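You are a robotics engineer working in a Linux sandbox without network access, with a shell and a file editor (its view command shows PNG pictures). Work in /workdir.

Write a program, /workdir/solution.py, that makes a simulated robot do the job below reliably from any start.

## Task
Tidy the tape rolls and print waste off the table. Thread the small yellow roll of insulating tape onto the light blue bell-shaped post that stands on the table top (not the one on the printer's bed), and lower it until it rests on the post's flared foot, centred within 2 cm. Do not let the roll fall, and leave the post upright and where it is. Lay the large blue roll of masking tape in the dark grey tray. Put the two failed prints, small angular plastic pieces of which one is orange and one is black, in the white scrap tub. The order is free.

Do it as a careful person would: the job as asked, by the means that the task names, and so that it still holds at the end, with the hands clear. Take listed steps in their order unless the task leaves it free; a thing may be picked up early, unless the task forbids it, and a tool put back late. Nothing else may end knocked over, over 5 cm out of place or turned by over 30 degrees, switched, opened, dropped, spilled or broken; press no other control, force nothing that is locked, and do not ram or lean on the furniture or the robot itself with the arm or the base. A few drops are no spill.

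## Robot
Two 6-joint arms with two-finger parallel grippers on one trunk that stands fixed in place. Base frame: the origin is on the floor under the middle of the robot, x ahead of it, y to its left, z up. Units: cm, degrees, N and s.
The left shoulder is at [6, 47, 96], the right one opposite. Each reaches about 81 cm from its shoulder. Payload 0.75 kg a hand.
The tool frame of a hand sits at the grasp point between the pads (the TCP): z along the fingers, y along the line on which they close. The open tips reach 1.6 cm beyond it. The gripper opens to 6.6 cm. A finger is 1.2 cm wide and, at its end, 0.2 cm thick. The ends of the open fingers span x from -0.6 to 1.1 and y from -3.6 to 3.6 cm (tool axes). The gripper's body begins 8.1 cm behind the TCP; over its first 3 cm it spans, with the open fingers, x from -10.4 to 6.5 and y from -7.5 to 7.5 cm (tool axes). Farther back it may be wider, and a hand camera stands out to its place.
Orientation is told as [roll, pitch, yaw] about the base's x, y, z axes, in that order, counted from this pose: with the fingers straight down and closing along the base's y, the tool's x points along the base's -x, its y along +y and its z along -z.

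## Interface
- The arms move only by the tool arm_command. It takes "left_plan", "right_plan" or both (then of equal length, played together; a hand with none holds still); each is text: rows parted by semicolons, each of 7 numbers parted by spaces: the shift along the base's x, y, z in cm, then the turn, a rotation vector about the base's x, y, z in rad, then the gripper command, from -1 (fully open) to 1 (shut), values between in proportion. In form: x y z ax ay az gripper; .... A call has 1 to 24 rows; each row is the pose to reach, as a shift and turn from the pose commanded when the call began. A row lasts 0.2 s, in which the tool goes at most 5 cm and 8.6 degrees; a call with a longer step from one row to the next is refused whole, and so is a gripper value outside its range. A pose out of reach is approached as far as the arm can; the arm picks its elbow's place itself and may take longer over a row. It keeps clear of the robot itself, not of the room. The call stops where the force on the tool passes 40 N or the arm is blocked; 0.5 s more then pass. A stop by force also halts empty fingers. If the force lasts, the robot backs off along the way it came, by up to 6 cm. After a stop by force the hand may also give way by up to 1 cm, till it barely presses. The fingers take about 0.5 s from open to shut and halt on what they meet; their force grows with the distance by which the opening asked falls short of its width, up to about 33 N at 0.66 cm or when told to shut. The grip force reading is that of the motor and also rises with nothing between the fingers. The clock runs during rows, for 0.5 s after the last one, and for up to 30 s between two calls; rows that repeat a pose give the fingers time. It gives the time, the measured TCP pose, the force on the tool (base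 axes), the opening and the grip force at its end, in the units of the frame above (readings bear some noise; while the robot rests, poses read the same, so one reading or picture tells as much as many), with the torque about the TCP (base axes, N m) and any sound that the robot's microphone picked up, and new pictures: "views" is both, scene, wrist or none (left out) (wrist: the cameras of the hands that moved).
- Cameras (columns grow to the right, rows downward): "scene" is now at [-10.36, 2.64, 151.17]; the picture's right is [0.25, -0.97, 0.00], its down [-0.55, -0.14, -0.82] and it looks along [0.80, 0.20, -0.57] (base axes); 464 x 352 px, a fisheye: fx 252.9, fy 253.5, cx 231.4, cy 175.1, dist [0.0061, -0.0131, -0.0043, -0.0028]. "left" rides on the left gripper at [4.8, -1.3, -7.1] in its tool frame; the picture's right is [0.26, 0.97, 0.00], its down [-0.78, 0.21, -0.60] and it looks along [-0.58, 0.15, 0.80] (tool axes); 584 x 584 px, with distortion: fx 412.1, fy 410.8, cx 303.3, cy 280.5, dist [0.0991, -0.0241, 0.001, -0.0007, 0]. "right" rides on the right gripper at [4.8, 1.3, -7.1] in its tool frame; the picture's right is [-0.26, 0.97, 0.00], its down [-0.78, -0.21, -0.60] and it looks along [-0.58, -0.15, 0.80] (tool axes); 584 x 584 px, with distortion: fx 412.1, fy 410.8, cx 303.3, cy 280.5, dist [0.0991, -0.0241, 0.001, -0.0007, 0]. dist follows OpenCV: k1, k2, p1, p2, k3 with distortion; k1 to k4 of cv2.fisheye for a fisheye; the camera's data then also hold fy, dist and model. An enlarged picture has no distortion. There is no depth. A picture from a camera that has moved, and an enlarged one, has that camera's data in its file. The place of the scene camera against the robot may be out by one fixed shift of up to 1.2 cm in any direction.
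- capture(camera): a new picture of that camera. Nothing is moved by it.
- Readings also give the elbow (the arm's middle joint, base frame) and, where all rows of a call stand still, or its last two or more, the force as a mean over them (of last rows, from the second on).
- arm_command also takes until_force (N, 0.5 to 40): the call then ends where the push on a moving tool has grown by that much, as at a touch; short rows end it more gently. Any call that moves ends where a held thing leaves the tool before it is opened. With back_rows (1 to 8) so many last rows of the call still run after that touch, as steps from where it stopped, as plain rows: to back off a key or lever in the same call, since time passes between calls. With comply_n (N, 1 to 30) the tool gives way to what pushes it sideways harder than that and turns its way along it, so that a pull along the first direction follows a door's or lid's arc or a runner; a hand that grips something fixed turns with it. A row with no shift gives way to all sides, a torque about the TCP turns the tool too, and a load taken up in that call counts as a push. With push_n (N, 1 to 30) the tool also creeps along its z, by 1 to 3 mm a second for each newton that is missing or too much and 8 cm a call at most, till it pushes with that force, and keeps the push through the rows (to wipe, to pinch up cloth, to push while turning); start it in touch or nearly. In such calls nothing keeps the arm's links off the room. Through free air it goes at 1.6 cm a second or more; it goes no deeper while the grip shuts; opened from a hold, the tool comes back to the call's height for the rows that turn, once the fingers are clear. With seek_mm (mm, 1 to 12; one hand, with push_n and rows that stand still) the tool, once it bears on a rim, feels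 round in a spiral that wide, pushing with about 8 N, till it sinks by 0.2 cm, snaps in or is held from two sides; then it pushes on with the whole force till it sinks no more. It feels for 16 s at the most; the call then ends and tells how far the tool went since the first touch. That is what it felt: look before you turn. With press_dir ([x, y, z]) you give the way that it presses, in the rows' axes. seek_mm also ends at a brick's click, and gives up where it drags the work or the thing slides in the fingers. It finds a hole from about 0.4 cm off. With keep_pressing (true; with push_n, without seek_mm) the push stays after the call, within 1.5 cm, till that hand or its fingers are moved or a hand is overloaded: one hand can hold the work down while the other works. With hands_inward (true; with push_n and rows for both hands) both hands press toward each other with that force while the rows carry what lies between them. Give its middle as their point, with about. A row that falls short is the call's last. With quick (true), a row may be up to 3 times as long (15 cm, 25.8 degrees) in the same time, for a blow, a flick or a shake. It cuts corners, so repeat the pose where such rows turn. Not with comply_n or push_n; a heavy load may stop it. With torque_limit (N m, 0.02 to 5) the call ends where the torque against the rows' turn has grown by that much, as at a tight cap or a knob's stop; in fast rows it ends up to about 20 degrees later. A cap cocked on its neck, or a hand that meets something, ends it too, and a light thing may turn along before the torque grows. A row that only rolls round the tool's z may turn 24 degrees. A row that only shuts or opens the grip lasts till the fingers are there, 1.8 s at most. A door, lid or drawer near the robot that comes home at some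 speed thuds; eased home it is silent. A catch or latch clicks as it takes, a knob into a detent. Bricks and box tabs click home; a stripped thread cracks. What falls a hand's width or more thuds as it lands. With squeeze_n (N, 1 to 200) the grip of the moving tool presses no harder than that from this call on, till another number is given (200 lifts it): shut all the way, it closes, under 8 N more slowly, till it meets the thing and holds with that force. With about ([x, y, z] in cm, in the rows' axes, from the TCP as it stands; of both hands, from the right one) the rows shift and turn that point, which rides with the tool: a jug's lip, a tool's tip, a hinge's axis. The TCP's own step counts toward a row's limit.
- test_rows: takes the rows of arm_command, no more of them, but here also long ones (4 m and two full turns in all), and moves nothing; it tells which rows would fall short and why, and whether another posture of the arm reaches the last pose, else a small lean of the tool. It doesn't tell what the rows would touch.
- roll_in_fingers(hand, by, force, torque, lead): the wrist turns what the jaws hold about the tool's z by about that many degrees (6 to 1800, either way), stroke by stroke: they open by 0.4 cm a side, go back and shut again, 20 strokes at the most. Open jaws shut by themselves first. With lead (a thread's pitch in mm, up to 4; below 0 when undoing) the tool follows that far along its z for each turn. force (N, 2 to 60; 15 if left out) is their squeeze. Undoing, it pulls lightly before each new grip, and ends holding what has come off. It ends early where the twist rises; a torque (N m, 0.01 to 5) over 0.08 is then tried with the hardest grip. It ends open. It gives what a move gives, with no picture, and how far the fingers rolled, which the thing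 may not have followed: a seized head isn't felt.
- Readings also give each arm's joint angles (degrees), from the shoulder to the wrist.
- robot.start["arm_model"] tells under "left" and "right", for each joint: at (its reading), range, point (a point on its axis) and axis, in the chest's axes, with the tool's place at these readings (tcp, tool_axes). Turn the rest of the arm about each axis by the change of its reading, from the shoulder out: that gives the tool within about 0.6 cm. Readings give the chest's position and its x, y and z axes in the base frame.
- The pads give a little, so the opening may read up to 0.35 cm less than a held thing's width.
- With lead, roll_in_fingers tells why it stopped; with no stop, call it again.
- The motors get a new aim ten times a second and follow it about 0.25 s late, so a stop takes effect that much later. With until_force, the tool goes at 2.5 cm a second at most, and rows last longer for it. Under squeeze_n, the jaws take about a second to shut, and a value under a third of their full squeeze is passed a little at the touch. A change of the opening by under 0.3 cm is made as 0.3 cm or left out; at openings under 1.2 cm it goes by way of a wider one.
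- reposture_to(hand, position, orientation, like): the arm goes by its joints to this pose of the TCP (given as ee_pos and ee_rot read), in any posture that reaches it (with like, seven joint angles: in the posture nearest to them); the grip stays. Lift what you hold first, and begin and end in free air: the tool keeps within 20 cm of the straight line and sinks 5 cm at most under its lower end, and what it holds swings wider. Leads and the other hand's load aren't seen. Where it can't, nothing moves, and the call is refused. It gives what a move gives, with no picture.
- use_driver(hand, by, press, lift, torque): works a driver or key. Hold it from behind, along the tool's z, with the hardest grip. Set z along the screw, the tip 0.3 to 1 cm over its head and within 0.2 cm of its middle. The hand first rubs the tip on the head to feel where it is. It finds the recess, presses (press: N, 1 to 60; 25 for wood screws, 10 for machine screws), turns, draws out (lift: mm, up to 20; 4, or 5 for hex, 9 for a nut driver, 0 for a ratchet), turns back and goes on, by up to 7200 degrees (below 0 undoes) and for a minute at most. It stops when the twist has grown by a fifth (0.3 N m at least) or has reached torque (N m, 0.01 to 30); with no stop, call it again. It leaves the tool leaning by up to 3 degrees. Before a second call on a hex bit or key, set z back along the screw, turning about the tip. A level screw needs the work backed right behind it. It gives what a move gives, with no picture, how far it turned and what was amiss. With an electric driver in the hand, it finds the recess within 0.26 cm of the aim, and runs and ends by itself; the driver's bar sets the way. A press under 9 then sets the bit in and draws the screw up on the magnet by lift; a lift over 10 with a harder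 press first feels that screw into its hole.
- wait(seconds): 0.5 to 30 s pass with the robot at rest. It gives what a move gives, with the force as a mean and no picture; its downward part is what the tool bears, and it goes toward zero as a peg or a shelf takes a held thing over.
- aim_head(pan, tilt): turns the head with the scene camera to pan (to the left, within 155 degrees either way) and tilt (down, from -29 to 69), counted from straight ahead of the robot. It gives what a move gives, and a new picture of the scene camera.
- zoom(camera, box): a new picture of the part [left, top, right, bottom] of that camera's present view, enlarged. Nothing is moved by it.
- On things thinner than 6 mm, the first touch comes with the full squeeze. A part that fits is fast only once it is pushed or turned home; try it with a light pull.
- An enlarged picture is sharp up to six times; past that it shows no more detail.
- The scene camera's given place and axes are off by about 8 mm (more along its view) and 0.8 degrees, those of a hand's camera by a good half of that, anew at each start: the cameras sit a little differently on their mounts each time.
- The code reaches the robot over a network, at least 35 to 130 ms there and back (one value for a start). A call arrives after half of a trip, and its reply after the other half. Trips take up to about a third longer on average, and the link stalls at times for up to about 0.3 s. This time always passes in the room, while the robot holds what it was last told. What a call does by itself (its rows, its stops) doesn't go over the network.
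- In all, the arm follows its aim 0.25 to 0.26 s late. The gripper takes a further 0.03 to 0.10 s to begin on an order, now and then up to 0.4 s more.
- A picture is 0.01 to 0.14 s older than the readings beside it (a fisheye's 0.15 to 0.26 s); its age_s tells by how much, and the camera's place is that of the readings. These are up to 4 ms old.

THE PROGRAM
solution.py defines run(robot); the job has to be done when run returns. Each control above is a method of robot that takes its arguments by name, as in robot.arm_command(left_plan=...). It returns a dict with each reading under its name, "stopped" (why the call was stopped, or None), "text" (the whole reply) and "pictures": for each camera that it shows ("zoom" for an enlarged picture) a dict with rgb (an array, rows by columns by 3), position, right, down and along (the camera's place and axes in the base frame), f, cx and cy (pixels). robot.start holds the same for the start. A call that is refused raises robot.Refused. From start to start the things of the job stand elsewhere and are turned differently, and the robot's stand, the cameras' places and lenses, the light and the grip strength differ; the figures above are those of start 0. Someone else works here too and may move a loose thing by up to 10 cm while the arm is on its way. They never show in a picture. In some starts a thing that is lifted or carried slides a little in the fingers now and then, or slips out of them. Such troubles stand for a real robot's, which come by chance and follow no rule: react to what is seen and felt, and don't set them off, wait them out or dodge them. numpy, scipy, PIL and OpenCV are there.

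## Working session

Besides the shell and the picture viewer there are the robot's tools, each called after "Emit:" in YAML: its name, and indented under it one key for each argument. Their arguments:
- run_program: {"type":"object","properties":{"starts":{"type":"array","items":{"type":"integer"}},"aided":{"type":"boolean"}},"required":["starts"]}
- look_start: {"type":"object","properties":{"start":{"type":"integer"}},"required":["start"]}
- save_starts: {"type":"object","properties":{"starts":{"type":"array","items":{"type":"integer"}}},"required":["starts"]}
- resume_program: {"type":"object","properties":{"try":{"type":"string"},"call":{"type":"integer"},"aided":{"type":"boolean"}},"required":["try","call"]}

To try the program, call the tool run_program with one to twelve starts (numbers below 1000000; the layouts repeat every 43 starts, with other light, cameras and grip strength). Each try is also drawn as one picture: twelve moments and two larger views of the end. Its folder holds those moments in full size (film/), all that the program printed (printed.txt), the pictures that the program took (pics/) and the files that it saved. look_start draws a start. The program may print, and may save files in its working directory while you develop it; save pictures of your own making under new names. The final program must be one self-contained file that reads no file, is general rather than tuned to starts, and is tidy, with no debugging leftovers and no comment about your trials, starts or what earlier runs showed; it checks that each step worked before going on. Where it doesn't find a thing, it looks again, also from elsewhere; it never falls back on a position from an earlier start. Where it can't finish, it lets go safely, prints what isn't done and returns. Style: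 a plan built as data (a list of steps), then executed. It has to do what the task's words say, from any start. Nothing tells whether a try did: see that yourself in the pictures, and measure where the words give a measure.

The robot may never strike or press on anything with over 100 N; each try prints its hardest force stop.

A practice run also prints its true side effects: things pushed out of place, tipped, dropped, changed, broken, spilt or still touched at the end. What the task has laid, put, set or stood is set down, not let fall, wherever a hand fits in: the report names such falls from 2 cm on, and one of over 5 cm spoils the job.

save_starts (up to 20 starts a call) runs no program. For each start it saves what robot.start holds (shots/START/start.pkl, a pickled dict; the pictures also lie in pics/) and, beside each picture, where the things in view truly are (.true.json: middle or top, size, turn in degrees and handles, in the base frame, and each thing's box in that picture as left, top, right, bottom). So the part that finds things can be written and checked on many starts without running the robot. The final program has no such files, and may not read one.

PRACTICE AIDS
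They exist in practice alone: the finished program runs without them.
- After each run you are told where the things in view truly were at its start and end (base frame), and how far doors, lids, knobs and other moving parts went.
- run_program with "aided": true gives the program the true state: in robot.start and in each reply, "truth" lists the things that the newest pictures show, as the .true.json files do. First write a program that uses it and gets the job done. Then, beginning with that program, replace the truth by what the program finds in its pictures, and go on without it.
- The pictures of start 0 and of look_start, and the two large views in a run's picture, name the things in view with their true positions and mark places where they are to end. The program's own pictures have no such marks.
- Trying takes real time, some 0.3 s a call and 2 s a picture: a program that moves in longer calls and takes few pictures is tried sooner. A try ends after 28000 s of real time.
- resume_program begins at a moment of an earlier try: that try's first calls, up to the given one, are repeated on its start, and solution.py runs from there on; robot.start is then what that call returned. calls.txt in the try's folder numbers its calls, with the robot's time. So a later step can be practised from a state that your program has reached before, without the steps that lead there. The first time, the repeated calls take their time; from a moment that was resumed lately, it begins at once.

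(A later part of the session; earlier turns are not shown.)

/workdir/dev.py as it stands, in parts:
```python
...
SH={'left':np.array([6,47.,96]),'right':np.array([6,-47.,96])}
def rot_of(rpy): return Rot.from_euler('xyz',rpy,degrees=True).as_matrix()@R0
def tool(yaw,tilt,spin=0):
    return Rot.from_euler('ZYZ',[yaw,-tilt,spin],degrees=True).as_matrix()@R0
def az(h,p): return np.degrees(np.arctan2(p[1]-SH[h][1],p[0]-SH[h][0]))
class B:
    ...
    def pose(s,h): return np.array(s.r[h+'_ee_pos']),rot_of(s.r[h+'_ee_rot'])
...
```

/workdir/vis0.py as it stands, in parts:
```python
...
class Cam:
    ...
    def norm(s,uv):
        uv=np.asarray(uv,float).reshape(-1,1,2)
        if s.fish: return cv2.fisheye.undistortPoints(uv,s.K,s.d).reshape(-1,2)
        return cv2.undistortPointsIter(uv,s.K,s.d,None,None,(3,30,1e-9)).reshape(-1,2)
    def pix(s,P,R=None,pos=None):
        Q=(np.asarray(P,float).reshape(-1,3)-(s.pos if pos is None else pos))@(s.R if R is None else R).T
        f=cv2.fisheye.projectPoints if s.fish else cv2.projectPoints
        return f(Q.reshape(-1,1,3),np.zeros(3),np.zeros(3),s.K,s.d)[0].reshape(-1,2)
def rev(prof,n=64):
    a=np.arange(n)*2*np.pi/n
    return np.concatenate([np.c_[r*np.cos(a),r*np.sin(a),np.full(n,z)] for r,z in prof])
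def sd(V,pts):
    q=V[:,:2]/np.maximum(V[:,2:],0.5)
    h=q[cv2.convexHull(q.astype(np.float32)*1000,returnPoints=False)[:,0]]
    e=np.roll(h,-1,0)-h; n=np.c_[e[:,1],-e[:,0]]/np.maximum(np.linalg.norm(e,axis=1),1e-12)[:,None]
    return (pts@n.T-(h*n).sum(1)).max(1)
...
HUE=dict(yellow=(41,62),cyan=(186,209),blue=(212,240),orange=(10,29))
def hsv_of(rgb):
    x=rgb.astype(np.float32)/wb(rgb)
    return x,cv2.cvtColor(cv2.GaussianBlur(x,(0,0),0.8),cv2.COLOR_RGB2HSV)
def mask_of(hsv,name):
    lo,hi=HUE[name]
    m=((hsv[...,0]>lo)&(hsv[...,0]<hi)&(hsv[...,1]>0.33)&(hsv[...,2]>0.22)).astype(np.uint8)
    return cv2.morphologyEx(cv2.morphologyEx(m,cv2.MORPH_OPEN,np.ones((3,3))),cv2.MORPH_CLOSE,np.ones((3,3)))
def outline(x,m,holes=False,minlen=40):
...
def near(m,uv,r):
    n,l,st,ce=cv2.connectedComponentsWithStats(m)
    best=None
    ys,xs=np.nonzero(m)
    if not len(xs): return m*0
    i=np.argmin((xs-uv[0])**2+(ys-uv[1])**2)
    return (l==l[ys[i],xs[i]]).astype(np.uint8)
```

Emit:
run_program:
  starts: [10,11,27]
  aided: true

```text
start 10: the program ran to its end; ended at 66 s after 59 calls; force stops 0; side effects: none; picture: runs/008_start10/film.png
truly, at the start (base frame, cm): insulating tape middle [44.0, 25.8, 90.9], turned 61.0 degrees; light blue printed post middle [36.2, 16.1, 96.9], turned -90.0 degrees; masking tape middle [37.6, 39.4, 91.2], turned 100.0 degrees; finished parts tray middle [58.5, 15.5, 91.4], turned -88.0 degrees; failed print middle [47.2, -2.8, 91.3], turned 55.0 degrees; scrap tub middle [61.9, -2.4, 93.5], turned 0.0 degrees; failed print middle [38.9, -1.2, 91.3], turned -14.0 degrees; bed cleaner spray middle [57.0, -29.0, 101.2], turned 60.0 degrees; stop key middle [65.4, 30.7, 106.1], slid to -0.0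 (shut 0.0, open 0.3); feed key middle [65.4, 30.7, 103.0], slid to -0.0 (shut 0.0, open 0.3); print key middle [65.4, 34.3, 106.1], slid to -0.0 (shut 0.0, open 0.3); home key middle [65.4, 30.7, 99.9], slid to -0.0 (shut 0.0, open 0.3); heat key middle [65.4, 34.3, 103.0], slid to -0.0 (shut 0.0, open 0.3); bed key middle [65.4, 34.3, 99.9], slid to -0.0 (shut 0.0, open 0.3); printer power switch middle [65.2, 34.3, 96.7], turned to 14.0 degrees (shut -14.0, open 14.0); pliers middle [57.3, 46.0, 90.8], turned 82.0 degrees
truly, at the end (base frame, cm): insulating tape middle [44.0, 25.8, 90.9], turned 61.0 degrees; light blue printed post middle [36.2, 16.1, 96.9], turned -90.0 degrees; masking tape middle [37.6, 39.4, 91.2], turned 100.0 degrees; finished parts tray middle [58.5, 15.5, 91.4], turned -88.0 degrees; failed print middle [47.2, -2.8, 91.3], turned 55.0 degrees; scrap tub middle [61.9, -2.4, 93.5], turned 0.0 degrees; failed print middle [38.9, -1.2, 91.3], turned -14.0 degrees; bed cleaner spray middle [57.0, -29.0, 101.2], turned 60.0 degrees; sponge middle [56.0, -14.0, 91.6]; pliers middle [57.3, 46.0, 90.8], turned 82.0 degrees; print key middle [65.4, 34.3, 106.1], slid to -0.0 (shut 0.0, open 0.3); heat key middle [65.4, 34.3, 103.0], slid to -0.0 (shut 0.0, open 0.3); stop key middle [65.4, 30.7, 106.1], slid to -0.0 (shut 0.0, open 0.3); bed key middle [65.4, 34.3, 99.9], slid to -0.0 (shut 0.0, open 0.3); feed key middle [65.4, 30.7, 103.0], slid to -0.0 (shut 0.0, open 0.3); hex key middle [55.0, 69.0, 90.2], turned -78.0 degrees
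truly, parts that move: stop key slides from 0 (shut) to 3 (open) mm: -0 at the start, -0 to -0 on the way, -0 at the end; feed key slides from 0 (shut) to 3 (open) mm: -0 at the start, -0 to -0 on the way, -0 at the end; print key slides from 0 (shut) to 3 (open) mm: -0 at the start, -0 to -0 on the way, -0 at the end; home key slides from 0 (shut) to 3 (open) mm: -0 at the start, -0 to -0 on the way, -0 at the end; heat key slides from 0 (shut) to 3 (open) mm: -0 at the start, -0 to -0 on the way, -0 at the end; bed key slides from 0 (shut) to 3 (open) mm: -0 at the start, -0 to -0 on the way, -0 at the end; printer power switch turns from -14 (shut) to 14 (open) degrees: 14 at the start, 14 to 14 on the way, 14 at the end; bed cleaner spray trigger turns from 0 (shut) to 20 (open) degrees: -0 at the start, -0 to -0 on the way, -0 at the end
left [ 28.6  22.3 109.8] 18 err [-0.01 -0.17 -0.39] [ 0.6  0.4 -0.5] [9.1, -11.1, 6.6]
left [ 27.9  46.4 114.5] 29 err [-0.46  0.23  0.66] [-1.7  1.5 -0.2] [-5.5, -4.9, -8.9]
left [ 30.6  25.9 110.4] 12 err [ 0.13  0.21 -0.04] [ 1.  -0.  -0.4] [-7.3, 7.1, -9.4]
left [ 36.6  32.5 113.5] 7 err [-0.09 -0.09 -0.02] [-0.3  0.7  0.2] [-10.2, 3.5, -9.0]
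left [ 32.6  26.7 113.5] 4 err [ 0.13  0.05 -0.14] [ 0.5 -0.2 -0.2] [-9.6, 7.9, -10.7]
left [ 26.   26.7 109.3] 19 err [ 0.24 -0.14 -0.12] [0.5 0.7 0.4] [8.7, -8.0, 6.0]
left [ 30.2  24.5 111.8] 9 err [-0.26  0.1   0.06] [ 0.  -1.  -0.5] [-8.9, 6.8, -10.3]
left [ 22.   41.8 116.3] 29 err [0.42 0.26 0.46] [-0.6  0.8  0.4] [7.0, 0.1, 6.3]
left [ 28.1  20.8 114. ] 3 err [-0.31 -0.2  -0.23] [ 0.8 -0.3 -0.3] [-7.4, 10.3, -10.9]
left [ 32.9  21.8 112.7] 0 err [-0.18 -0.17 -0.05] [-0.3  0.1  0.2] [-11.3, 9.4, -10.0]
left [ 26.3  37.5 116.9] 22 err [0.61 0.08 0.  ] [-0.2  0.4 -0.2] [6.8, -3.0, 6.8]
left [ 29.3  22.9 108.6] 15 err [-0.77  0.15 -0.15] [ 0.6 -0.  -0.3] [-7.0, 9.4, -5.4]
left [ 35.4  25.  108.4] 2 err [ 0.14 -0.    0.07] [-0.1 -0.   0.1] [-11.3, 6.9, -8.0]
left [ 37.9  22.2 107.5] 6 err [ 0.08  0.07 -0.07] [-0.1  0.5  0.3] [-8.0, 6.0, -3.7]
right [ 35.   -4.3 113. ] 29 err [-0.09  0.06  0.18] [0.2 0.1 0.4] [1.8, 1.9, 7.0]
right [ 32.8  -6.9 115.9] 27 err [ 0.35  0.54 -1.97] [-1.6  1.6 -0.1] [-1.5, -0.4, -10.0]
right [ 26.7  -5.1 116. ] 27 err [ 0.24 -0.11  0.76] [-0.5 -1.5 -0.1] [5.0, 8.3, 0.7]
right [ 32.4 -10.  113.7] 35 err [-0.12 -0.04  0.28] [0.3 1.  0.2] [10.5, 13.4, 9.6]
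right [ 27.6  -8.3 116.7] 30 err [-0.24 -0.41  0.67] [ 0.8 -0.9  0.2] [-5.8, -11.4, -13.1]
right [ 22.2  -1.5 115.1] 29 err [-0.12 -0.16  0.01] [-0.7 -0.5 -0.1] [-3.4, -18.4, -14.3]
right [ 22.8   0.2 112.9] 32 err [-0.07  0.08  0.4 ] [ 0.8  0.3 -0.2] [0.9, 4.7, 8.8]
right [ 27.5  -2.9 115.2] 28 err [ 0.01  0.03 -0.44] [-0.6  0.   0.3] [-7.3, -18.3, -13.2]
right [ 20.   -9.7 118.4] 33 err [ 0.27  0.86 -0.33] [-0.7  0.2 -0.1] [4.0, 14.7, 9.5]
right [ 34.4 -10.2 113.3] 35 err [-0.17 -0.85  0.51] [ 0.6  0.3 -0.7] [-12.0, -9.4, -11.2]
right [ 25.6  -1.6 112.2] 32 err [-0.14 -0.31 -0.22] [-0.  -0.   0.4] [-4.0, -15.6, -8.9]
right [ 28.8   1.4 112.6] 27 err [-0.06  0.17 -0.08] [ 0.1 -0.4  0.2] [-10.2, -20.6, -14.8]
right [ 39.1  -4.5 111.5] 33 err [ 0.12  0.28 -0.6 ] [-0.4  1.3 -0.3] [-2.3, -2.0, -2.8]
right [ 30.7 -17.3 117.3] 35 err [0.57 0.31 0.28] [-0.6 -0.7 -0. ] [11.4, 10.0, 9.7]

start 11: the program ran to its end; ended at 71 s after 59 calls; force stops 0; side effects: none; picture: runs/008_start11/film.png
truly, at the start (base frame, cm): insulating tape middle [40.9, 10.4, 90.9], turned -17.0 degrees; light blue printed post middle [29.5, -0.8, 96.9], turned -90.0 degrees; masking tape middle [33.5, 26.1, 91.2], turned 79.0 degrees; finished parts tray middle [56.4, 7.4, 91.4], turned 88.0 degrees; failed print middle [34.0, -18.5, 91.3], turned -126.0 degrees; scrap tub middle [57.6, -10.9, 93.5], turned 44.0 degrees; failed print middle [47.4, -12.8, 91.3], turned -88.0 degrees; sponge middle [56.0, -24.0, 91.6]; stop key middle [65.4, 20.6, 106.1], slid to -0.0 (shut 0.0, open 0.3); bed cleaner spray trigger middle [55.5, -41.7, 108.0], turned to -0.0 degrees (shut 0.0, open 20.0); feed key middle [65.4, 20.6, 103.0], slid to -0.0 (shut 0.0, open 0.3);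 print key middle [65.4, 24.3, 106.1], slid to -0.0 (shut 0.0, open 0.3); heat key middle [65.4, 24.3, 103.0], slid to -0.0 (shut 0.0, open 0.3); home key middle [65.4, 20.6, 99.9], slid to -0.0 (shut 0.0, open 0.3); bed cleaner spray middle [57.0, -39.0, 101.2], turned 60.0 degrees; bed key middle [65.4, 24.3, 99.9], slid to -0.0 (shut 0.0, open 0.3)
truly, at the end (base frame, cm): insulating tape middle [40.9, 10.4, 90.9], turned -17.0 degrees; light blue printed post middle [29.5, -0.8, 96.9], turned -90.0 degrees; masking tape middle [33.5, 26.1, 91.2], turned 79.0 degrees; finished parts tray middle [56.4, 7.4, 91.4], turned 88.0 degrees; failed print middle [34.0, -18.5, 91.3], turned -126.0 degrees; scrap tub middle [57.6, -10.9, 93.5], turned 44.0 degrees; failed print middle [47.4, -12.8, 91.3], turned -88.0 degrees; hex key middle [55.0, 59.0, 90.2], turned -78.0 degrees; pliers middle [57.3, 36.0, 90.8], turned 82.0 degrees
truly, parts that move: stop key slides from 0 (shut) to 3 (open) mm: -0 at the start, -0 to -0 on the way, -0 at the end; bed cleaner spray trigger turns from 0 (shut) to 20 (open) degrees: -0 at the start, -0 to -0 on the way, -0 at the end; feed key slides from 0 (shut) to 3 (open) mm: -0 at the start, -0 to -0 on the way, -0 at the end; print key slides from 0 (shut) to 3 (open) mm: -0 at the start, -0 to -0 on the way, -0 at the end; heat key slides from 0 (shut) to 3 (open) mm: -0 at the start, -0 to -0 on the way, -0 at the end; home key slides from 0 (shut) to 3 (open) mm: -0 at the start, -0 to -0 on the way, -0 at the end; bed key slides from 0 (shut) to 3 (open) mm: -0 at the start, -0 to -0 on the way, -0 at the end; printer power switch turns from -14 (shut) to 14 (open) degrees: 14 at the start, 14 to 14 on the way, 14 at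 the end
left [ 24.5  10.2 109.8] 18 err [ 0.16 -0.04 -0.7 ] [ 0.8  0.7 -0.2] [7.5, -14.0, 7.3]
left [ 31.1  32.8 114.5] 29 err [-0.41  0.32  1.01] [-1.2  1.9 -0.2] [-8.4, -1.3, -8.8]
left [ 27.8  12.5 110.4] 12 err [ 0.2  -0.   -0.32] [ 0.6 -0.3 -0.6] [-5.8, 11.8, -7.7]
left [ 35.   17.7 113.5] 7 err [-0.18  0.01  0.19] [-0.1  0.5  0.2] [-10.8, 8.5, -10.6]
left [ 19.6  34.4 115. ] 34 err [0.34 0.19 0.34] [-0.   0.1  0.4] [5.8, -4.7, 7.4]
left [ 29.5  13.  113.5] 4 err [-0.35 -0.06 -0.41] [ 0.3  0.1 -0.6] [-7.9, 13.9, -12.7]
left [ 23.9  13.8 109.3] 19 err [ 0.18 -0.41 -0.81] [ 1.1  0.7 -0.1] [8.4, -13.3, 6.4]
left [ 27.2  11.2 111.8] 9 err [-0.28  0.27  0.86] [-0.6 -1.3 -0.3] [-8.8, 12.2, -11.2]
left [ 24.8  30.6 116.3] 29 err [ 0.72 -0.15  0.23] [-0.2  1.   0.5] [6.2, -6.3, 6.1]
left [ 23.8   7.5 114. ] 3 err [-0.42  0.16 -0.21] [ 0.6 -0.5 -0.3] [-6.8, 17.3, -13.8]
left [ 27.5  25.5 116.9] 22 err [ 0.24 -0.33 -0.26] [0.5 1.1 0. ] [7.2, -7.4, 9.8]
left [ 26.4   9.6 108.6] 15 err [-0.48  0.43  0.23] [-0.  -0.6 -0.3] [-5.2, 12.8, -7.1]
left [ 31.7  10.4 108.4] 2 err [ 0.02 -0.17 -0.03] [-0.2 -0.5 -0.1] [-10.9, 15.2, -9.3]
left [ 35.    7.1 107.5] 6 err [ 0.03 -0.03 -0.07] [0.2 0.8 0.1] [-13.9, 16.0, -9.3]
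right [ 24.7 -13.2 115. ] 22 err [ 0.3   0.38 -0.81] [-1.2  0.5 -0.3] [7.7, 13.2, 9.2]
right [ 27.6 -15.4 111.9] 22 err [ 0.08  0.01 -0.04] [0.3 0.9 0.6] [7.3, 11.1, 7.6]
right [ 29. -20. 113.] 29 err [-0.04  0.03  0.27] [ 0.3 -0.5  0.3] [7.5, 9.4, 8.5]
right [ 26.6 -22.7 115.9] 27 err [-0.01 -0.15 -0.23] [ 0.1  0.6 -0.7] [1.8, 1.4, -8.0]
right [ 22.1  -4.  112.5] 18 err [-0.27 -0.1   0.66] [-1.  -1.5  0.6] [-3.9, -16.7, -11.7]
right [ 20.6 -20.6 116. ] 27 err [ 0.2   0.3  -0.06] [-0.4  0.5 -0.4] [4.0, 9.1, 8.9]
right [ 26.4  -6.3 115. ] 14 err [-0.14 -0.48  0.  ] [ 0.5 -0.6  0.2] [-7.8, -17.2, -13.2]
right [ 20.1  -6.6 114.9] 14 err [ 0.33  0.5  -1.05] [-1.6  0.6 -0.6] [4.5, 13.5, 6.8]
right [ 25.4 -10.4 112. ] 24 err [-0.28  0.05  0.31] [0.2 0.4 0.6] [6.5, 15.2, 7.7]
right [ 26.  -25.8 113.7] 35 err [ 0.16 -0.36  0.9 ] [1.2 1.2 0.3] [6.9, 8.3, 5.8]
right [ 28.7 -12.2 112.5] 18 err [-0.18 -0.31 -0.1 ] [-0.  -0.9  0.4] [-9.4, -11.1, -9.6]
right [ 21.3 -24.  116.7] 30 err [0.18 0.39 0.06] [-0.3  0.6 -0.1] [4.9, 7.8, 7.4]
right [ 29.6  -9.  115.3] 20 err [-0.2  -0.43 -0.1 ] [ 0.4 -0.7  0.3] [-7.8, -14.1, -12.1]
right [ 17.1  -5.7 115.3] 21 err [-0.15  0.27 -0.49] [-1.1  0.1  0.1] [-0.3, -10.4, -10.2]

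start 27: the program ran to its end; ended at 69 s after 59 calls; force stops 0; side effects: none; picture: runs/008_start27/film.png
truly, at the start (base frame, cm): insulating tape middle [45.8, 6.3, 90.9], turned 54.0 degrees; light blue printed post middle [33.7, 2.7, 96.9], turned -90.0 degrees; masking tape middle [38.1, 28.6, 91.2], turned 49.0 degrees; finished parts tray middle [58.5, 5.5, 91.4], turned -88.0 degrees; failed print middle [29.5, -16.9, 91.3], turned 36.0 degrees; scrap tub middle [58.0, -12.0, 93.5], turned -90.0 degrees; failed print middle [45.6, -21.9, 91.3], turned -129.0 degrees; sponge middle [56.0, -24.0, 91.6]; stop key middle [65.4, 20.7, 106.1], slid to -0.0 (shut 0.0, open 0.3); feed key middle [65.4, 20.7, 103.0], slid to -0.0 (shut 0.0, open 0.3); print key middle [65.4, 24.3, 106.1], slid to -0.0 (shut 0.0, open 0.3); home key middle [65.4, 20.7, 99.9], slid to -0.0 (shut 0.0, open 0.3); heat key middle [65.4, 24.3, 103.0], slid to -0.0 (shut 0.0, open 0.3); bed key middle [65.4, 24.3, 99.9], slid to -0.0 (shut 0.0, open 0.3); bed cleaner spray middle [57.0, -39.0, 101.2], turned 60.0 degrees; printer power switch middle [65.2, 24.3, 96.7], turned to 14.0 degrees (shut -14.0, open 14.0)
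truly, at the end (base frame, cm): insulating tape middle [45.8, 6.3, 90.9], turned 54.0 degrees; light blue printed post middle [33.7, 2.7, 96.9], turned -90.0 degrees; masking tape middle [38.1, 28.6, 91.2], turned 49.0 degrees; finished parts tray middle [58.5, 5.5, 91.4], turned -88.0 degrees; failed print middle [29.5, -16.9, 91.3], turned 36.0 degrees; scrap tub middle [58.0, -12.0, 93.5], turned -90.0 degrees; failed print middle [45.6, -21.9, 91.3], turned -129.0 degrees; hex key middle [55.0, 59.0, 90.2], turned -78.0 degrees; pliers middle [57.3, 36.0, 90.8], turned 82.0 degrees
truly, parts that move: stop key slides from 0 (shut) to 3 (open) mm: -0 at the start, -0 to -0 on the way, -0 at the end; feed key slides from 0 (shut) to 3 (open) mm: -0 at the start, -0 to -0 on the way, -0 at the end; print key slides from 0 (shut) to 3 (open) mm: -0 at the start, -0 to -0 on the way, -0 at the end; home key slides from 0 (shut) to 3 (open) mm: -0 at the start, -0 to -0 on the way, -0 at the end; heat key slides from 0 (shut) to 3 (open) mm: -0 at the start, -0 to -0 on the way, -0 at the end; bed key slides from 0 (shut) to 3 (open) mm: -0 at the start, -0 to -0 on the way, -0 at the end; printer power switch turns from -14 (shut) to 14 (open) degrees: 14 at the start, 14 to 14 on the way, 14 at the end; bed cleaner spray trigger turns from 0 (shut) to 20 (open) degrees: -0 at the start, -0 to -0 on the way, -0 at the end
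left [ 28.7   9.1 109.8] 18 err [ 0.09 -0.12 -0.9 ] [1.1 0.8 0.2] [10.3, -17.3, 9.2]
left [ 33.9  32.2 114.5] 29 err [-0.4   0.45  1.24] [-1.6  2.2 -0.9] [-11.4, 0.1, -11.6]
left [ 31.9  11.7 110.4] 12 err [ 0.13  0.01 -0.17] [ 0.9 -0.1 -0.2] [-9.6, 15.0, -12.1]
left [ 38.8  17.2 113.5] 7 err [-0.14 -0.07  0.05] [-0.3  0.6  0. ] [-17.0, 13.6, -15.9]
left [ 22.3  32.9 115. ] 34 err [ 0.43 -0.16  0.39] [ 0.4 -0.2  0.2] [7.6, -6.8, 8.9]
left [ 33.6  12.2 113.5] 4 err [-0.15  0.16 -0.35] [-0.  -0.1 -0.2] [-13.1, 18.4, -15.9]
left [ 27.8  12.9 109.3] 19 err [ 0.17 -0.33 -0.82] [ 1.2  0.7 -0.3] [9.4, -13.6, 8.8]
left [ 31.3  10.4 111.8] 9 err [-0.43  0.39  0.76] [-0.8 -1.4  0. ] [-12.1, 15.9, -14.0]
left [ 27.6  29.5 116.3] 29 err [ 0.55 -0.2  -0.01] [0.1 1.1 0.4] [10.2, -6.3, 10.0]
left [ 30.6  24.5 116.9] 22 err [-0.53  0.36  0.09] [-0.4 -0.3 -0. ] [-9.1, 7.4, -12.6]
left [ 30.5   8.8 108.6] 15 err [ 0.05  0.03 -0.18] [ 0.6 -0.2 -0.1] [-8.2, 16.4, -11.0]
left [ 36.    9.8 108.4] 2 err [ 0.07 -0.12 -0.01] [ 0.1 -0.1  0.2] [-16.2, 19.8, -13.5]
left [ 23.7  22.1 115. ] 22 err [ 0.29 -0.46 -0.07] [ 0.5  0.8 -0. ] [7.5, -10.7, 10.8]
left [ 24.3  13.3 111.9] 22 err [-0.38  0.67  0.2 ] [ 0.  -0.9 -0.1] [-4.3, 12.3, -8.6]
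right [ 32.  -19.5 113. ] 29 err [ 0.18  0.44 -0.59] [-1.2  0.6  0.4] [9.3, 11.2, 8.9]
right [ 29.5 -22.4 115.9] 27 err [ 0.03 -0.02 -0.34] [ 0.4  0.8 -0.3] [0.8, 0.8, -8.9]
right [ 26.1  -3.4 112.5] 18 err [-0.21 -0.34  0.68] [-1.2 -1.9  0.5] [-4.5, -18.7, -12.4]
right [ 23.7 -19.8 116. ] 27 err [ 0.06  0.47 -0.04] [-0.5  0.8 -0.2] [6.0, 11.1, 10.9]
right [ 23.9  -6.2 114.9] 14 err [ 0.02 -0.39  0.26] [ 0.4 -0.5  0.1] [-6.5, -18.0, -13.7]
right [ 28.9  -9.9 112. ] 24 err [-0.03  0.41 -0.94] [-0.9  0.9 -0.2] [8.4, 16.0, 9.1]
right [ 28.5 -25.4 113.7] 35 err [ 0.3  -0.21  0.75] [1.4 0.7 0.5] [8.2, 4.9, 4.6]
right [ 32.3 -12.1 112.5] 18 err [-0.32 -0.35  0.07] [-0.3 -0.7  0.1] [-9.8, -13.9, -11.1]
right [ 24.  -23.5 116.7] 30 err [0.22 0.32 0.01] [-0.4  0.5 -0.1] [6.7, 9.8, 10.3]
right [ 33.   -8.6 115.3] 20 err [-0.31 -0.28 -0.05] [ 0.4 -0.4 -0.1] [-10.4, -14.8, -14.2]
right [ 20.7  -4.9 115.3] 21 err [ 0.22  0.41 -0.81] [-1.5 -0.2  0.1] [0.1, -9.1, -11.2]
right [ 33.4 -12.8 113. ] 19 err [-0.27 -0.21  0.48] [0.5 1.7 0.2] [-8.8, -7.3, -11.3]
right [ 36.3 -13.2 110.7] 24 err [ 0.06 -0.07  0.97] [ 1.  -0.7 -0.4] [1.2, 2.6, 7.6]
right [ 18.8 -10.3 116.8] 24 err [ 0.13  0.04 -0.84] [-0.8 -0.1  0.6] [-0.2, -8.8, -10.8]
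```

```bash
cd /workdir; cat > kin0.py <<'E'
import numpy as np
from scipy.spatial.transform import Rotation as Rot
def fk(m,q,full=False):
    R=np.eye(3); t=np.zeros(3); A=[];Pn=[]
    for at,p,a,x in zip(m['at'],m['point'],m['axis'],q):
        a=np.array(a,float); p=np.array(p,float)
        A.append(R@a); Pn.append(R@p+t+[0,0,96])
        if not a.any(): continue
        Q=Rot.from_rotvec(a/np.linalg.norm(a)*np.radians(x-at)).as_matrix()
        t=t+R@(p-Q@p); R=R@Q
    U,_,V=np.linalg.svd(np.array(m['tool_axes']).T)
    out=(R@np.array(m['tcp'])+t+[0,0,96],R@U@V)
    return out+(np.array(A),np.array(Pn)) if full else out
E
cat > t4.py <<'E'
from vis0 import *
from kin0 import fk
from dev import rot_of
import sys,itertools
def box(lo,hi): return np.array(list(itertools.product(*zip(lo,hi))))
HUE['yellow']=(43,62)
MOD={'insulating tape':('yellow',[rev([(3.1,0),(3.1,1.9)])],rev([(2.0,1.9)])),'masking tape':('blue',[rev([(5.6,0),(5.6,2.5)])],rev([(4.12,2.5)])),
 'light blue printed post':('cyan',[rev([(3.15,0),(3.15,1.12),(1.56,5.28)]),rev([(1.56,0),(1.56,13.46),(1.21,13.8)])],None)}
out=[]
for run in sys.argv[1:]:
  L=pickle.load(open(f'runs/{run}/log.pkl','rb')); s=int(run.split('start')[1]); T={t['name']:t for t in json.load(open(f'shots/{s}/pics/000_scene.true.json'))['things']}
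  model=pickle.load(open(f'shots/{s}/start.pkl','rb'))['arm_model']
  for e in L:
    cam=Cam(e['pic']); x,h=hsv_of(cam.rgb); D=[]; hd=e['cam']
    tcp=np.array(e['r'][hd+'_ee_pos'])
    for n,(col,parts,hole) in MOD.items():
        P=np.array(T[n]['centre'][:2]+[90]); m=mask_of(h,col)
        d=cam.R@(np.array(T[n]['centre'])-cam.pos)
        if d[2]<3 or np.abs(d[:2]/d[2]).max()>0.9: continue
        uv=cam.pix(T[n]['centre'])[0]; m=near(m,uv,0)
        if m.sum()<1000 or np.linalg.norm(np.argwhere(m).mean(0)[::-1]-uv)>150: continue
        p,b=outline(x,m,hole is not None); p=p[b.max(1)>0.38]
        if len(p)>100: D.append((P,parts,hole,cam.norm(p[::3])))
    if len(D)<2: continue
    def res(w):
        Q=Rot.from_rotvec(w[3:]).as_matrix(); pos=tcp+w[:3]+Q@(cam.pos-tcp); R=cam.R@Q.T; o=[]
        for P,parts,hole,q in D:
            r=np.min([sd((V+P-pos)@R.T,q) for V in parts],0)
            if hole is not None: r=np.maximum(r,-sd((hole+P-pos)@R.T,q))
            o.append(r*412)
        return np.concatenate(o)
    w=np.zeros(6)
    for fs,ls in ((30,'soft_l1'),(3,'cauchy'),(0.4,'cauchy')): r=least_squares(res,w,loss=ls,f_scale=fs,x_scale=[1,1,1,.05,.05,.05]); w=r.x
    Rt=rot_of(e['r'][hd+'_ee_rot'])
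    out.append(dict(run=run,h=hd,w=w,q=e['r'][hd+'_joint angles'],F=e['r'][hd+'_wrist_force'],T=e['r'][hd+'_ft_torque'],tcp=tcp,R=Rt,res=np.median(abs(r.fun)),model=model[hd],n=len(D)))
    if run==sys.argv[1]: print(hd[0],len(D),w[:3].round(2),np.degrees(w[3:]).round(1),'tool',(Rt.T@w[:3]).round(2),np.degrees(Rt.T@w[3:]).round(1),np.median(abs(r.fun)).round(2),np.round(e['r'][hd+'_joint angles']).astype(int)[[0,1,3,4,5,6]])
pickle.dump(out,open('err.pkl','wb'))
E
python3 t4.py 008_start10 008_start11 008_start27
```

```text
l 3 [1.1  0.77 0.58] [ 5.  -2.2  5.2] tool [-1.31  0.59 -0.29] [-5.9 -3.3 -3.3] 0.14 [ 54 -13 100 -11  80  62]
l 3 [-0.65  0.19 -0.3 ] [3.3 7.1 3.5] tool [ 0.53 -0.51  0.04] [ 2.7  5.9 -5.5] 0.12 [-26 -30 105  31 103 -84]
l 3 [0.66 0.85 0.34] [ 6.2 -0.9  5. ] tool [-0.29  1.04 -0.32] [-6.8  1.7 -3.8] 0.14 [ 41 -14  97  -1  86  15]
l 3 [0.65 0.63 0.53] [ 6.7 -0.8  5.7] tool [-0.35  0.85 -0.5 ] [-6.8  2.2 -5.2] 0.14 [38 -6 82 -1 99 12]
l 3 [0.92 0.99 0.32] [ 5.1 -1.4  4.8] tool [-0.33  1.33 -0.21] [-6.3  1.5 -3. ] 0.14 [ 49 -24 110  -6  78  18]
l 3 [0.78 0.82 0.39] [ 6.1 -1.2  5.3] tool [-0.51  1.02 -0.35] [-7.   0.8 -4.2] 0.16 [ 44 -12  92  -2  90  24]
l 3 [-0.32  0.58 -0.45] [3.9 5.7 4.7] tool [0.76 0.23 0.08] [-1.5  6.3 -5.3] 0.12 [-15 -43 109  27 102 -49]
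l 3 [1.   0.73 0.57] [ 6.4 -2.4  5.8] tool [-1.02  0.75 -0.52] [-6.8 -2.3 -5.4] 0.15 [ 52  -3  78  -2 102  50]
l 3 [0.77 0.62 0.58] [ 6.9 -1.5  5.5] tool [-0.61  0.78 -0.58] [-7.1  0.  -5.5] 0.17 [ 43   3  73   0 103  30]
l 3 [ 0.07  0.86 -0.18] [5.3 3.4 5.1] tool [ 0.52  0.71 -0.09] [-3.8  5.5 -4.7] 0.12 [ 11 -32 101  16  95 -26]
l 3 [0.89 0.86 0.41] [ 5.5 -1.8  4.8] tool [-0.54  1.15 -0.3 ] [-6.7  0.6 -3.2] 0.15 [ 50 -14 102  -6  79  26]
l 2 [0.72 0.46 0.6 ] [ 7.6 -0.5  4.7] tool [-0.45  0.74 -0.59] [-7.2  3.  -4.5] 0.29 [37  0 85  0 92  9]
l 2 [0.5  0.51 0.39] [ 7.3 -0.4  4.6] tool [ 0.08  0.7  -0.4 ] [-5.   5.7 -4. ] 0.2 [ 37   5  82   2  88 -17]
r 2 [-0.02  0.15  0.03] [ 1.   0.6 -0.5] tool [-0.13  0.07  0.03] [-0.5 -0.7  0.9] 0.25 [ 55  13  64   4  74 -18]
r 3 [-0.11  0.28 -0.01] [ 0.9  0.5 -0.5] tool [-0.24  0.15  0.11] [-0.3 -0.8  0.8] 0.26 [ 54  11  64   7  81 -29]
r 2 [-0.14  0.2   0.03] [ 0.8  0.7 -0.4] tool [-0.08  0.23  0.03] [-0.7 -0.3  0.8] 0.19 [64  6 67 -1 80  9]
r 3 [-0.01  0.29  0.17] [ 0.9  0.6 -0.6] tool [-0.33  0.04  0.01] [-0.2 -0.7  1. ] 0.23 [ 49  -2  84  14  66 -36]
r 2 [-0.1   0.27  0.13] [ 0.8  0.8 -0.5] tool [-0.27  0.16 -0.  ] [-0.5 -0.6  1. ] 0.22 [ 58  -2  76   6  76 -17]
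r 2 [-0.18  0.09 -0.09] [ 0.7  0.7 -0.3] tool [0.14 0.16 0.05] [-0.7  0.1  0.7] 0.17 [ 76   9  66 -14  80  43]
r 2 [-0.13  0.14 -0.03] [ 0.7  0.7 -0.3] tool [0.01 0.19 0.03] [-0.7 -0.   0.8] 0.17 [ 76  10  69 -15  72  30]
r 2 [-0.14  0.21 -0.02] [ 0.8  0.6 -0.4] tool [-0.12  0.21  0.04] [-0.6 -0.4  0.8] 0.17 [ 68  10  64 -10  79   0]
r 2 [-0.31  0.15  0.05] [ 0.6  0.6 -0.3] tool [-0.04  0.34 -0.1 ] [-0.5 -0.2  0.7] 0.24 [ 77  -7  81 -16  78  12]
r 2 [0.1  0.21 0.18] [ 0.9  0.6 -0.5] tool [-0.29 -0.03 -0.02] [-0.4 -0.8  0.8] 0.23 [ 43   0  82  21  70 -32]
r 2 [-0.14  0.19 -0.04] [ 0.8  0.7 -0.5] tool [-0.09  0.22  0.06] [-0.6 -0.3  0.9] 0.22 [ 72   7  76 -14  68   9]
r 2 [-0.12  0.18  0.02] [ 0.8  0.6 -0.4] tool [-0.09  0.2   0.03] [-0.7 -0.3  0.8] 0.18 [65 20 54  0 79  8]
r 3 [-0.07  0.26  0.13] [ 0.9  0.3 -0.6] tool [-0.3   0.04  0.02] [ 0.2 -0.8  0.8] 0.21 [ 46  19  60  18  74 -51]
r 2 [-0.07  0.2   0.15] [ 1.   0.5 -0.7] tool [-0.19  0.17 -0.01] [-0.4 -0.8  0.9] 0.19 [ 38  -8  84  24  80 -24]
```

```bash
cd /workdir; cat > t5.py <<'E'
import pickle,numpy as np
from kin0 import *
from scipy.optimize import least_squares
np.set_printoptions(precision=2,suppress=True,linewidth=200)
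E=pickle.load(open('err.pkl','rb'))
J=[0,1,3,4,5,6]
for run in sorted({e['run'] for e in E}):
  for h in('left','right'):
    S=[e for e in E if e['run']==run and e['h']==h]
    A=[];b=[]
    for e in S:
        p,R,ax,pt=fk(e['model'],e['q'],True)
        Jm=np.c_[[np.r_[np.cross(ax[j],p-pt[j]),ax[j]*57.3]/57.3 for j in J]].T
        c=R@[4.8,0,-7.1]
        M=np.zeros((6,6)); M[:3,:3]=R; M[3:,3:]=R; M[:3,3:]=np.cross(R.T,-c).T/57.3
        sg=np.sign(Jm.T@np.r_[e['F'],np.array(e['T'])*100/57.3])
        A.append(np.c_[Jm,M,Jm*sg]); b.append(np.r_[e['w'][:3],np.degrees(e['w'][3:])])
    A=np.array(A);b=np.array(b); W=np.array([10,10,10,4,4,4.])
    print(run,h,len(S),'mean',b.mean(0),'std',b.std(0))
    for name,pr in (('off+mount',np.r_[np.ones(6)/4,np.ones(3)/.4,np.ones(3)/.4,np.ones(6)*1e3]),('+backlash',np.r_[np.ones(6)/4,np.ones(3)/.4,np.ones(3)/.4,np.ones(6)*3])):
        f=lambda x:np.r_[((A@x-b)*W).ravel(),x*pr]
        x=least_squares(f,np.zeros(18),loss='soft_l1').x; r=A@x-b
        print('   ',name,x[:6],x[6:9],x[9:12],x[12:] if 'back' in name else '','res',1.48*np.median(abs(r),0))
E
python3 t5.py
```

```text
008_start10 left 13 mean [0.55 0.68 0.29 5.79 0.23 4.96] std [0.51 0.21 0.35 1.23 2.98 0.57]
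    off+mount [ 1.86  0.93 -1.12 -5.64  3.31  6.02] [-0.75 -0.14 -0.26] [-0.84  0.16 -0.02]  res [0.08 0.24 0.34 0.09 0.15 0.1 ]
    +backlash [ 1.85  0.96 -1.11 -5.65  3.28  6.  ] [-0.74 -0.14 -0.26] [-0.87  0.15 -0.02] [-0.04  0.01 -0.29  0.08  0.28 -0.03] res [0.08 0.23 0.17 0.11 0.14 0.11]
008_start10 right 14 mean [-0.1   0.2   0.05  0.82  0.6  -0.47] std [0.09 0.06 0.08 0.12 0.11 0.12]
    off+mount [ 0.    0.03  0.01  0.81 -0.38  0.63] [-0.   -0.06 -0.01] [ 0.18 -0.08  0.01]  res [0.04 0.03 0.05 0.08 0.06 0.05]
    +backlash [-0.    0.03  0.02  0.81 -0.39  0.63] [-0.   -0.05 -0.01] [ 0.17 -0.08  0.01] [ 0.02  0.02  0.01  0.01 -0.02 -0.  ] res [0.04 0.03 0.04 0.08 0.06 0.06]
008_start11 left 14 mean [-0.64 -0.72  0.55 -2.9  -0.91 -0.87] std [0.15 0.17 0.23 0.38 1.15 0.53]
    off+mount [-0.29 -0.5   0.07  2.28 -1.96 -1.03] [ 0.34 -0.52 -0.09] [-0.73 -0.46  0.04]  res [0.07 0.14 0.19 0.16 0.16 0.11]
    +backlash [-0.21 -0.52 -0.09  2.27 -1.86 -0.96] [ 0.38 -0.45 -0.04] [-0.75 -0.41  0.03] [ 0.03  0.15  0.01  0.03 -0.05  0.1 ] res [0.07 0.11 0.12 0.1  0.06 0.09]
008_start11 right 13 mean [-0.39  0.37  0.43  1.18 -0.88 -0.65] std [0.05 0.18 0.07 0.26 0.12 0.11]
    off+mount [ 0.5  -0.26  0.1  -0.64 -1.08  1.09] [ 0.07  0.42 -0.2 ] [-0.1  -0.3  -0.01]  res [0.02 0.05 0.05 0.05 0.06 0.03]
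    +backlash [ 0.49 -0.27  0.12 -0.63 -1.11  1.08] [ 0.07  0.42 -0.21] [-0.08 -0.3  -0.01] [ 0.   -0.03  0.05  0.01 -0.04  0.01] res [0.02 0.05 0.04 0.04 0.07 0.04]
008_start27 left 14 mean [ 0.09  0.71  0.09 -0.29  1.29 -2.04] std [0.09 0.15 0.11 0.52 0.61 0.23]
    off+mount [-0.97 -0.08  0.37  1.75  0.46 -2.65] [ 0.17  0.52 -0.35] [ 0.26  0.07 -0.  ]  res [0.05 0.05 0.08 0.16 0.07 0.05]
    +backlash [-0.98 -0.06  0.38  1.75  0.43 -2.66] [ 0.17  0.51 -0.36] [ 0.27  0.07 -0.  ] [ 0.   -0.02 -0.03  0.01  0.05 -0.01] res [0.03 0.06 0.07 0.13 0.06 0.06]
008_start27 right 13 mean [ 0.38  0.19 -0.34 -1.23 -2.81  0.38] std [0.12 0.09 0.17 0.7  0.38 0.27]
    off+mount [ 1.36  0.1   0.   -3.35 -0.74  0.22] [ 0.01 -0.05  0.35] [-0.09 -0.12  0.01]  res [0.05 0.05 0.04 0.07 0.05 0.14]
    +backlash [ 1.37  0.06  0.16 -3.36 -0.84  0.23] [-0.03 -0.05  0.31] [-0.09 -0.13  0.01] [-0.03 -0.03  0.05  0.02 -0.02 -0.04] res [0.05 0.04 0.04 0.06 0.04 0.17]
```

```bash
cd /workdir
cat > solution.py <<'E'
import sys; sys.path.insert(0,'/workdir')
from dev import *
def run(robot):
    b=B(robot); rng=np.random.default_rng(2); h='left'; log=[]
    cp,cR=b.pose(h); cp=cp.copy()
    def rec(tag): log.append(dict(tag=tag,cp=cp.copy(),cR=cR.copy(),r={k:v for k,v in b.r.items() if k not in('pictures','truth','text','arm_model')}))
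    def cmd(p,R,hold,v=3.):
        nonlocal cp,cR
        d=p-cp; rv=Rot.from_matrix(R@cR.T).as_rotvec(); n=int(max(1,np.ceil(np.linalg.norm(d)/v),np.ceil(np.degrees(np.linalg.norm(rv))/6)))
        rows=[np.r_[d*f,rv*f,-1] for f in list(np.arange(1,n+1)/n)+[1]*hold]
        b.r=robot.arm_command(**{h+'_plan':';'.join(' '.join('%.5f'%x for x in r) for r in rows)},views='none'); cp,cR=p,R
        rec('move')
    rec('start')
    for C,tilt in (([32,25,114],5),([44,5,111],35)):
        for i in range(22):
            if i%4==0: p=np.array(C)+rng.uniform(-3,3,3); R=tool(az(h,p)+rng.uniform(-10,10),tilt+rng.uniform(-5,5),rng.uniform(-10,10))
            else: s=rng.choice([.2,.5,1]); p=cp+rng.normal(0,s,3); R=Rot.from_rotvec(rng.normal(0,.01*s,3)).as_matrix()@cR
            cmd(p,R,0)
            for w in (0.5,0.5,2) if i%2==0 else ():
                b.r=robot.wait(seconds=w); rec('wait')
    pickle.dump(dict(log=log,model=robot.start['arm_model'][h]),open('fr.pkl','wb'))
E
cat > kin.py <<'E'
import numpy as np
from scipy.spatial.transform import Rotation as Rot
L1,L2,L3=30.585,30.0,19.97
def ry(a): return Rot.from_euler('y',a).as_matrix()
def ik(sh,p,R):
    w=p-L3*R[:,2]-sh; a=np.arctan2(w[1],w[0]); r=np.hypot(w[0],w[1]); D=np.hypot(r,w[2])
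    e=np.arccos(np.clip((D*D-L1*L1-L2*L2)/(2*L1*L2),-1,1)); s=np.arctan2(r,w[2])-np.arctan2(L2*np.sin(e),L1+L2*np.cos(e))
    F=Rot.from_euler('ZY',[a,s+e]).as_matrix()
    return np.r_[a,s,e,Rot.from_matrix(F.T@R).as_euler('ZYZ')]
def fk(sh,q):
    U=Rot.from_euler('ZY',q[:2]).as_matrix(); F=Rot.from_euler('ZY',[q[0],q[1]+q[2]]).as_matrix(); R=F@Rot.from_euler('ZYZ',q[3:]).as_matrix()
    return sh+L1*U[:,2]+L2*F[:,2]+L3*R[:,2],R
E
cat > t6.py <<'E'
import pickle,sys,numpy as np
from kin import *
from dev import rot_of,SH
np.set_printoptions(precision=2,suppress=True,linewidth=200)
for run in sys.argv[1:]:
  D=pickle.load(open(f'runs/{run}/fr.pkl','rb')); last=None;E=[]
  for i,e in enumerate(D['log']):
    r=e['r']; q=np.degrees(ik(SH['left'],np.array(r['left_ee_pos']),rot_of(r['left_ee_rot']))); c=np.degrees(ik(SH['left'],e['cp'],e['cR']))
    if last is None: print(q,r['left_joint angles']); last=(q,c)
    if run==sys.argv[1] and (i<28): print(e['tag'][0],'dc',c-last[1],'dq',q-last[0],'e',c-q)
    last=(q,c);E.append(c-q)
  E=np.array(E)
  for part in (E[:55],E[56:]): print(run,'lo',np.percentile(part,8,axis=0),'hi',np.percentile(part,92,axis=0))
E
```

```text
(no output)
```

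Emit:
run_program:
  starts: [27,11]

```text
start 27: the program ran to its end; ended at 143 s after 110 calls; force stops 0; side effects: none; picture: runs/009_start27/film.png
truly, at the start (base frame, cm): insulating tape middle [45.8, 6.3, 90.9], turned 54.0 degrees; light blue printed post middle [33.7, 2.7, 96.9], turned -90.0 degrees; masking tape middle [38.1, 28.6, 91.2], turned 49.0 degrees; finished parts tray middle [58.5, 5.5, 91.4], turned -88.0 degrees; failed print middle [29.5, -16.9, 91.3], turned 36.0 degrees; scrap tub middle [58.0, -12.0, 93.5], turned -90.0 degrees; failed print middle [45.6, -21.9, 91.3], turned -129.0 degrees; sponge middle [56.0, -24.0, 91.6]; stop key middle [65.4, 20.7, 106.1], slid to -0.0 (shut 0.0, open 0.3); feed key middle [65.4, 20.7, 103.0], slid to -0.0 (shut 0.0, open 0.3); print key middle [65.4, 24.3, 106.1], slid to -0.0 (shut 0.0, open 0.3); home key middle [65.4, 20.7, 99.9], slid to -0.0 (shut 0.0, open 0.3); heat key middle [65.4, 24.3, 103.0], slid to -0.0 (shut 0.0, open 0.3); bed key middle [65.4, 24.3, 99.9], slid to -0.0 (shut 0.0, open 0.3); bed cleaner spray middle [57.0, -39.0, 101.2], turned 60.0 degrees; printer power switch middle [65.2, 24.3, 96.7], turned to 14.0 degrees (shut -14.0, open 14.0)
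truly, at the end (base frame, cm): insulating tape middle [45.8, 6.3, 90.9], turned 54.0 degrees; light blue printed post middle [33.7, 2.7, 96.9], turned -90.0 degrees; masking tape middle [38.1, 28.6, 91.2], turned 49.0 degrees; finished parts tray middle [58.5, 5.5, 91.4], turned -88.0 degrees; failed print middle [29.5, -16.9, 91.3], turned 36.0 degrees; scrap tub middle [58.0, -12.0, 93.5], turned -90.0 degrees; failed print middle [45.6, -21.9, 91.3], turned -129.0 degrees; stop key middle [65.4, 20.7, 106.1], slid to -0.0 (shut 0.0, open 0.3); feed key middle [65.4, 20.7, 103.0], slid to -0.0 (shut 0.0, open 0.3); home key middle [65.4, 20.7, 99.9], slid to -0.0 (shut 0.0, open 0.3); print key middle [65.4, 24.3, 106.1], slid to -0.0 (shut 0.0, open 0.3); heat key middle [65.4, 24.3, 103.0], slid to -0.0 (shut 0.0, open 0.3); bed key middle [65.4, 24.3, 99.9], slid to -0.0 (shut 0.0, open 0.3); printer power switch middle [65.2, 24.3, 96.7], turned to 14.0 degrees (shut -14.0, open 14.0); bench scale tare button middle [69.9, -0.5, 91.9], slid to -0.0 (shut 0.0, open 0.2); pliers middle [57.3, 36.0, 90.8], turned 82.0 degrees
truly, parts that move: stop key slides from 0 (shut) to 3 (open) mm: -0 at the start, -0 to -0 on the way, -0 at the end; feed key slides from 0 (shut) to 3 (open) mm: -0 at the start, -0 to -0 on the way, -0 at the end; print key slides from 0 (shut) to 3 (open) mm: -0 at the start, -0 to -0 on the way, -0 at the end; home key slides from 0 (shut) to 3 (open) mm: -0 at the start, -0 to -0 on the way, -0 at the end; heat key slides from 0 (shut) to 3 (open) mm: -0 at the start, -0 to -0 on the way, -0 at the end; bed key slides from 0 (shut) to 3 (open) mm: -0 at the start, -0 to -0 on the way, -0 at the end; printer power switch turns from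 -14 (shut) to 14 (open) degrees: 14 at the start, 14 to 14 on the way, 14 at the end; bench scale tare button slides from 0 (shut) to 2 (open) mm: -0 at the start, -0 to -0 on the way, -0 at the end

start 11: the program ran to its end; ended at 145 s after 110 calls; force stops 0; side effects: none; picture: runs/009_start11/film.png
truly, at the start (base frame, cm): insulating tape middle [40.9, 10.4, 90.9], turned -17.0 degrees; light blue printed post middle [29.5, -0.8, 96.9], turned -90.0 degrees; masking tape middle [33.5, 26.1, 91.2], turned 79.0 degrees; finished parts tray middle [56.4, 7.4, 91.4], turned 88.0 degrees; failed print middle [34.0, -18.5, 91.3], turned -126.0 degrees; scrap tub middle [57.6, -10.9, 93.5], turned 44.0 degrees; failed print middle [47.4, -12.8, 91.3], turned -88.0 degrees; sponge middle [56.0, -24.0, 91.6]; stop key middle [65.4, 20.6, 106.1], slid to -0.0 (shut 0.0, open 0.3); bed cleaner spray trigger middle [55.5, -41.7, 108.0], turned to -0.0 degrees (shut 0.0, open 20.0); feed key middle [65.4, 20.6, 103.0], slid to -0.0 (shut 0.0, open 0.3); print key middle [65.4, 24.3, 106.1], slid to -0.0 (shut 0.0, open 0.3); heat key middle [65.4, 24.3, 103.0], slid to -0.0 (shut 0.0, open 0.3); home key middle [65.4, 20.6, 99.9], slid to -0.0 (shut 0.0, open 0.3); bed cleaner spray middle [57.0, -39.0, 101.2], turned 60.0 degrees; bed key middle [65.4, 24.3, 99.9], slid to -0.0 (shut 0.0, open 0.3)
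truly, at the end (base frame, cm): insulating tape middle [40.9, 10.4, 90.9], turned -17.0 degrees; light blue printed post middle [29.5, -0.8, 96.9], turned -90.0 degrees; masking tape middle [33.5, 26.1, 91.2], turned 79.0 degrees; finished parts tray middle [56.4, 7.4, 91.4], turned 88.0 degrees; failed print middle [34.0, -18.5, 91.3], turned -126.0 degrees; scrap tub middle [57.6, -10.9, 93.5], turned 44.0 degrees; failed print middle [47.4, -12.8, 91.3], turned -88.0 degrees; stop key middle [65.4, 20.6, 106.1], slid to -0.0 (shut 0.0, open 0.3); feed key middle [65.4, 20.6, 103.0], slid to -0.0 (shut 0.0, open 0.3); home key middle [65.4, 20.6, 99.9], slid to -0.0 (shut 0.0, open 0.3); print key middle [65.4, 24.3, 106.1], slid to -0.0 (shut 0.0, open 0.3); heat key middle [65.4, 24.3, 103.0], slid to -0.0 (shut 0.0, open 0.3); bed key middle [65.4, 24.3, 99.9], slid to -0.0 (shut 0.0, open 0.3); printer power switch middle [65.2, 24.3, 96.7], turned to 14.0 degrees (shut -14.0, open 14.0); bench scale tare button middle [69.9, -0.5, 91.9], slid to -0.0 (shut 0.0, open 0.2); pliers middle [57.3, 36.0, 90.8], turned 82.0 degrees
truly, parts that move: stop key slides from 0 (shut) to 3 (open) mm: -0 at the start, -0 to -0 on the way, -0 at the end; bed cleaner spray trigger turns from 0 (shut) to 20 (open) degrees: -0 at the start, -0 to -0 on the way, -0 at the end; feed key slides from 0 (shut) to 3 (open) mm: -0 at the start, -0 to -0 on the way, -0 at the end; print key slides from 0 (shut) to 3 (open) mm: -0 at the start, -0 to -0 on the way, -0 at the end; heat key slides from 0 (shut) to 3 (open) mm: -0 at the start, -0 to -0 on the way, -0 at the end; home key slides from 0 (shut) to 3 (open) mm: -0 at the start, -0 to -0 on the way, -0 at the end; bed key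 slides from 0 (shut) to 3 (open) mm: -0 at the start, -0 to -0 on the way, -0 at the end; printer power switch turns from -14 (shut) to 14 (open) degrees: 14 at the start, 14 to 14 on the way, 14 at the end
```

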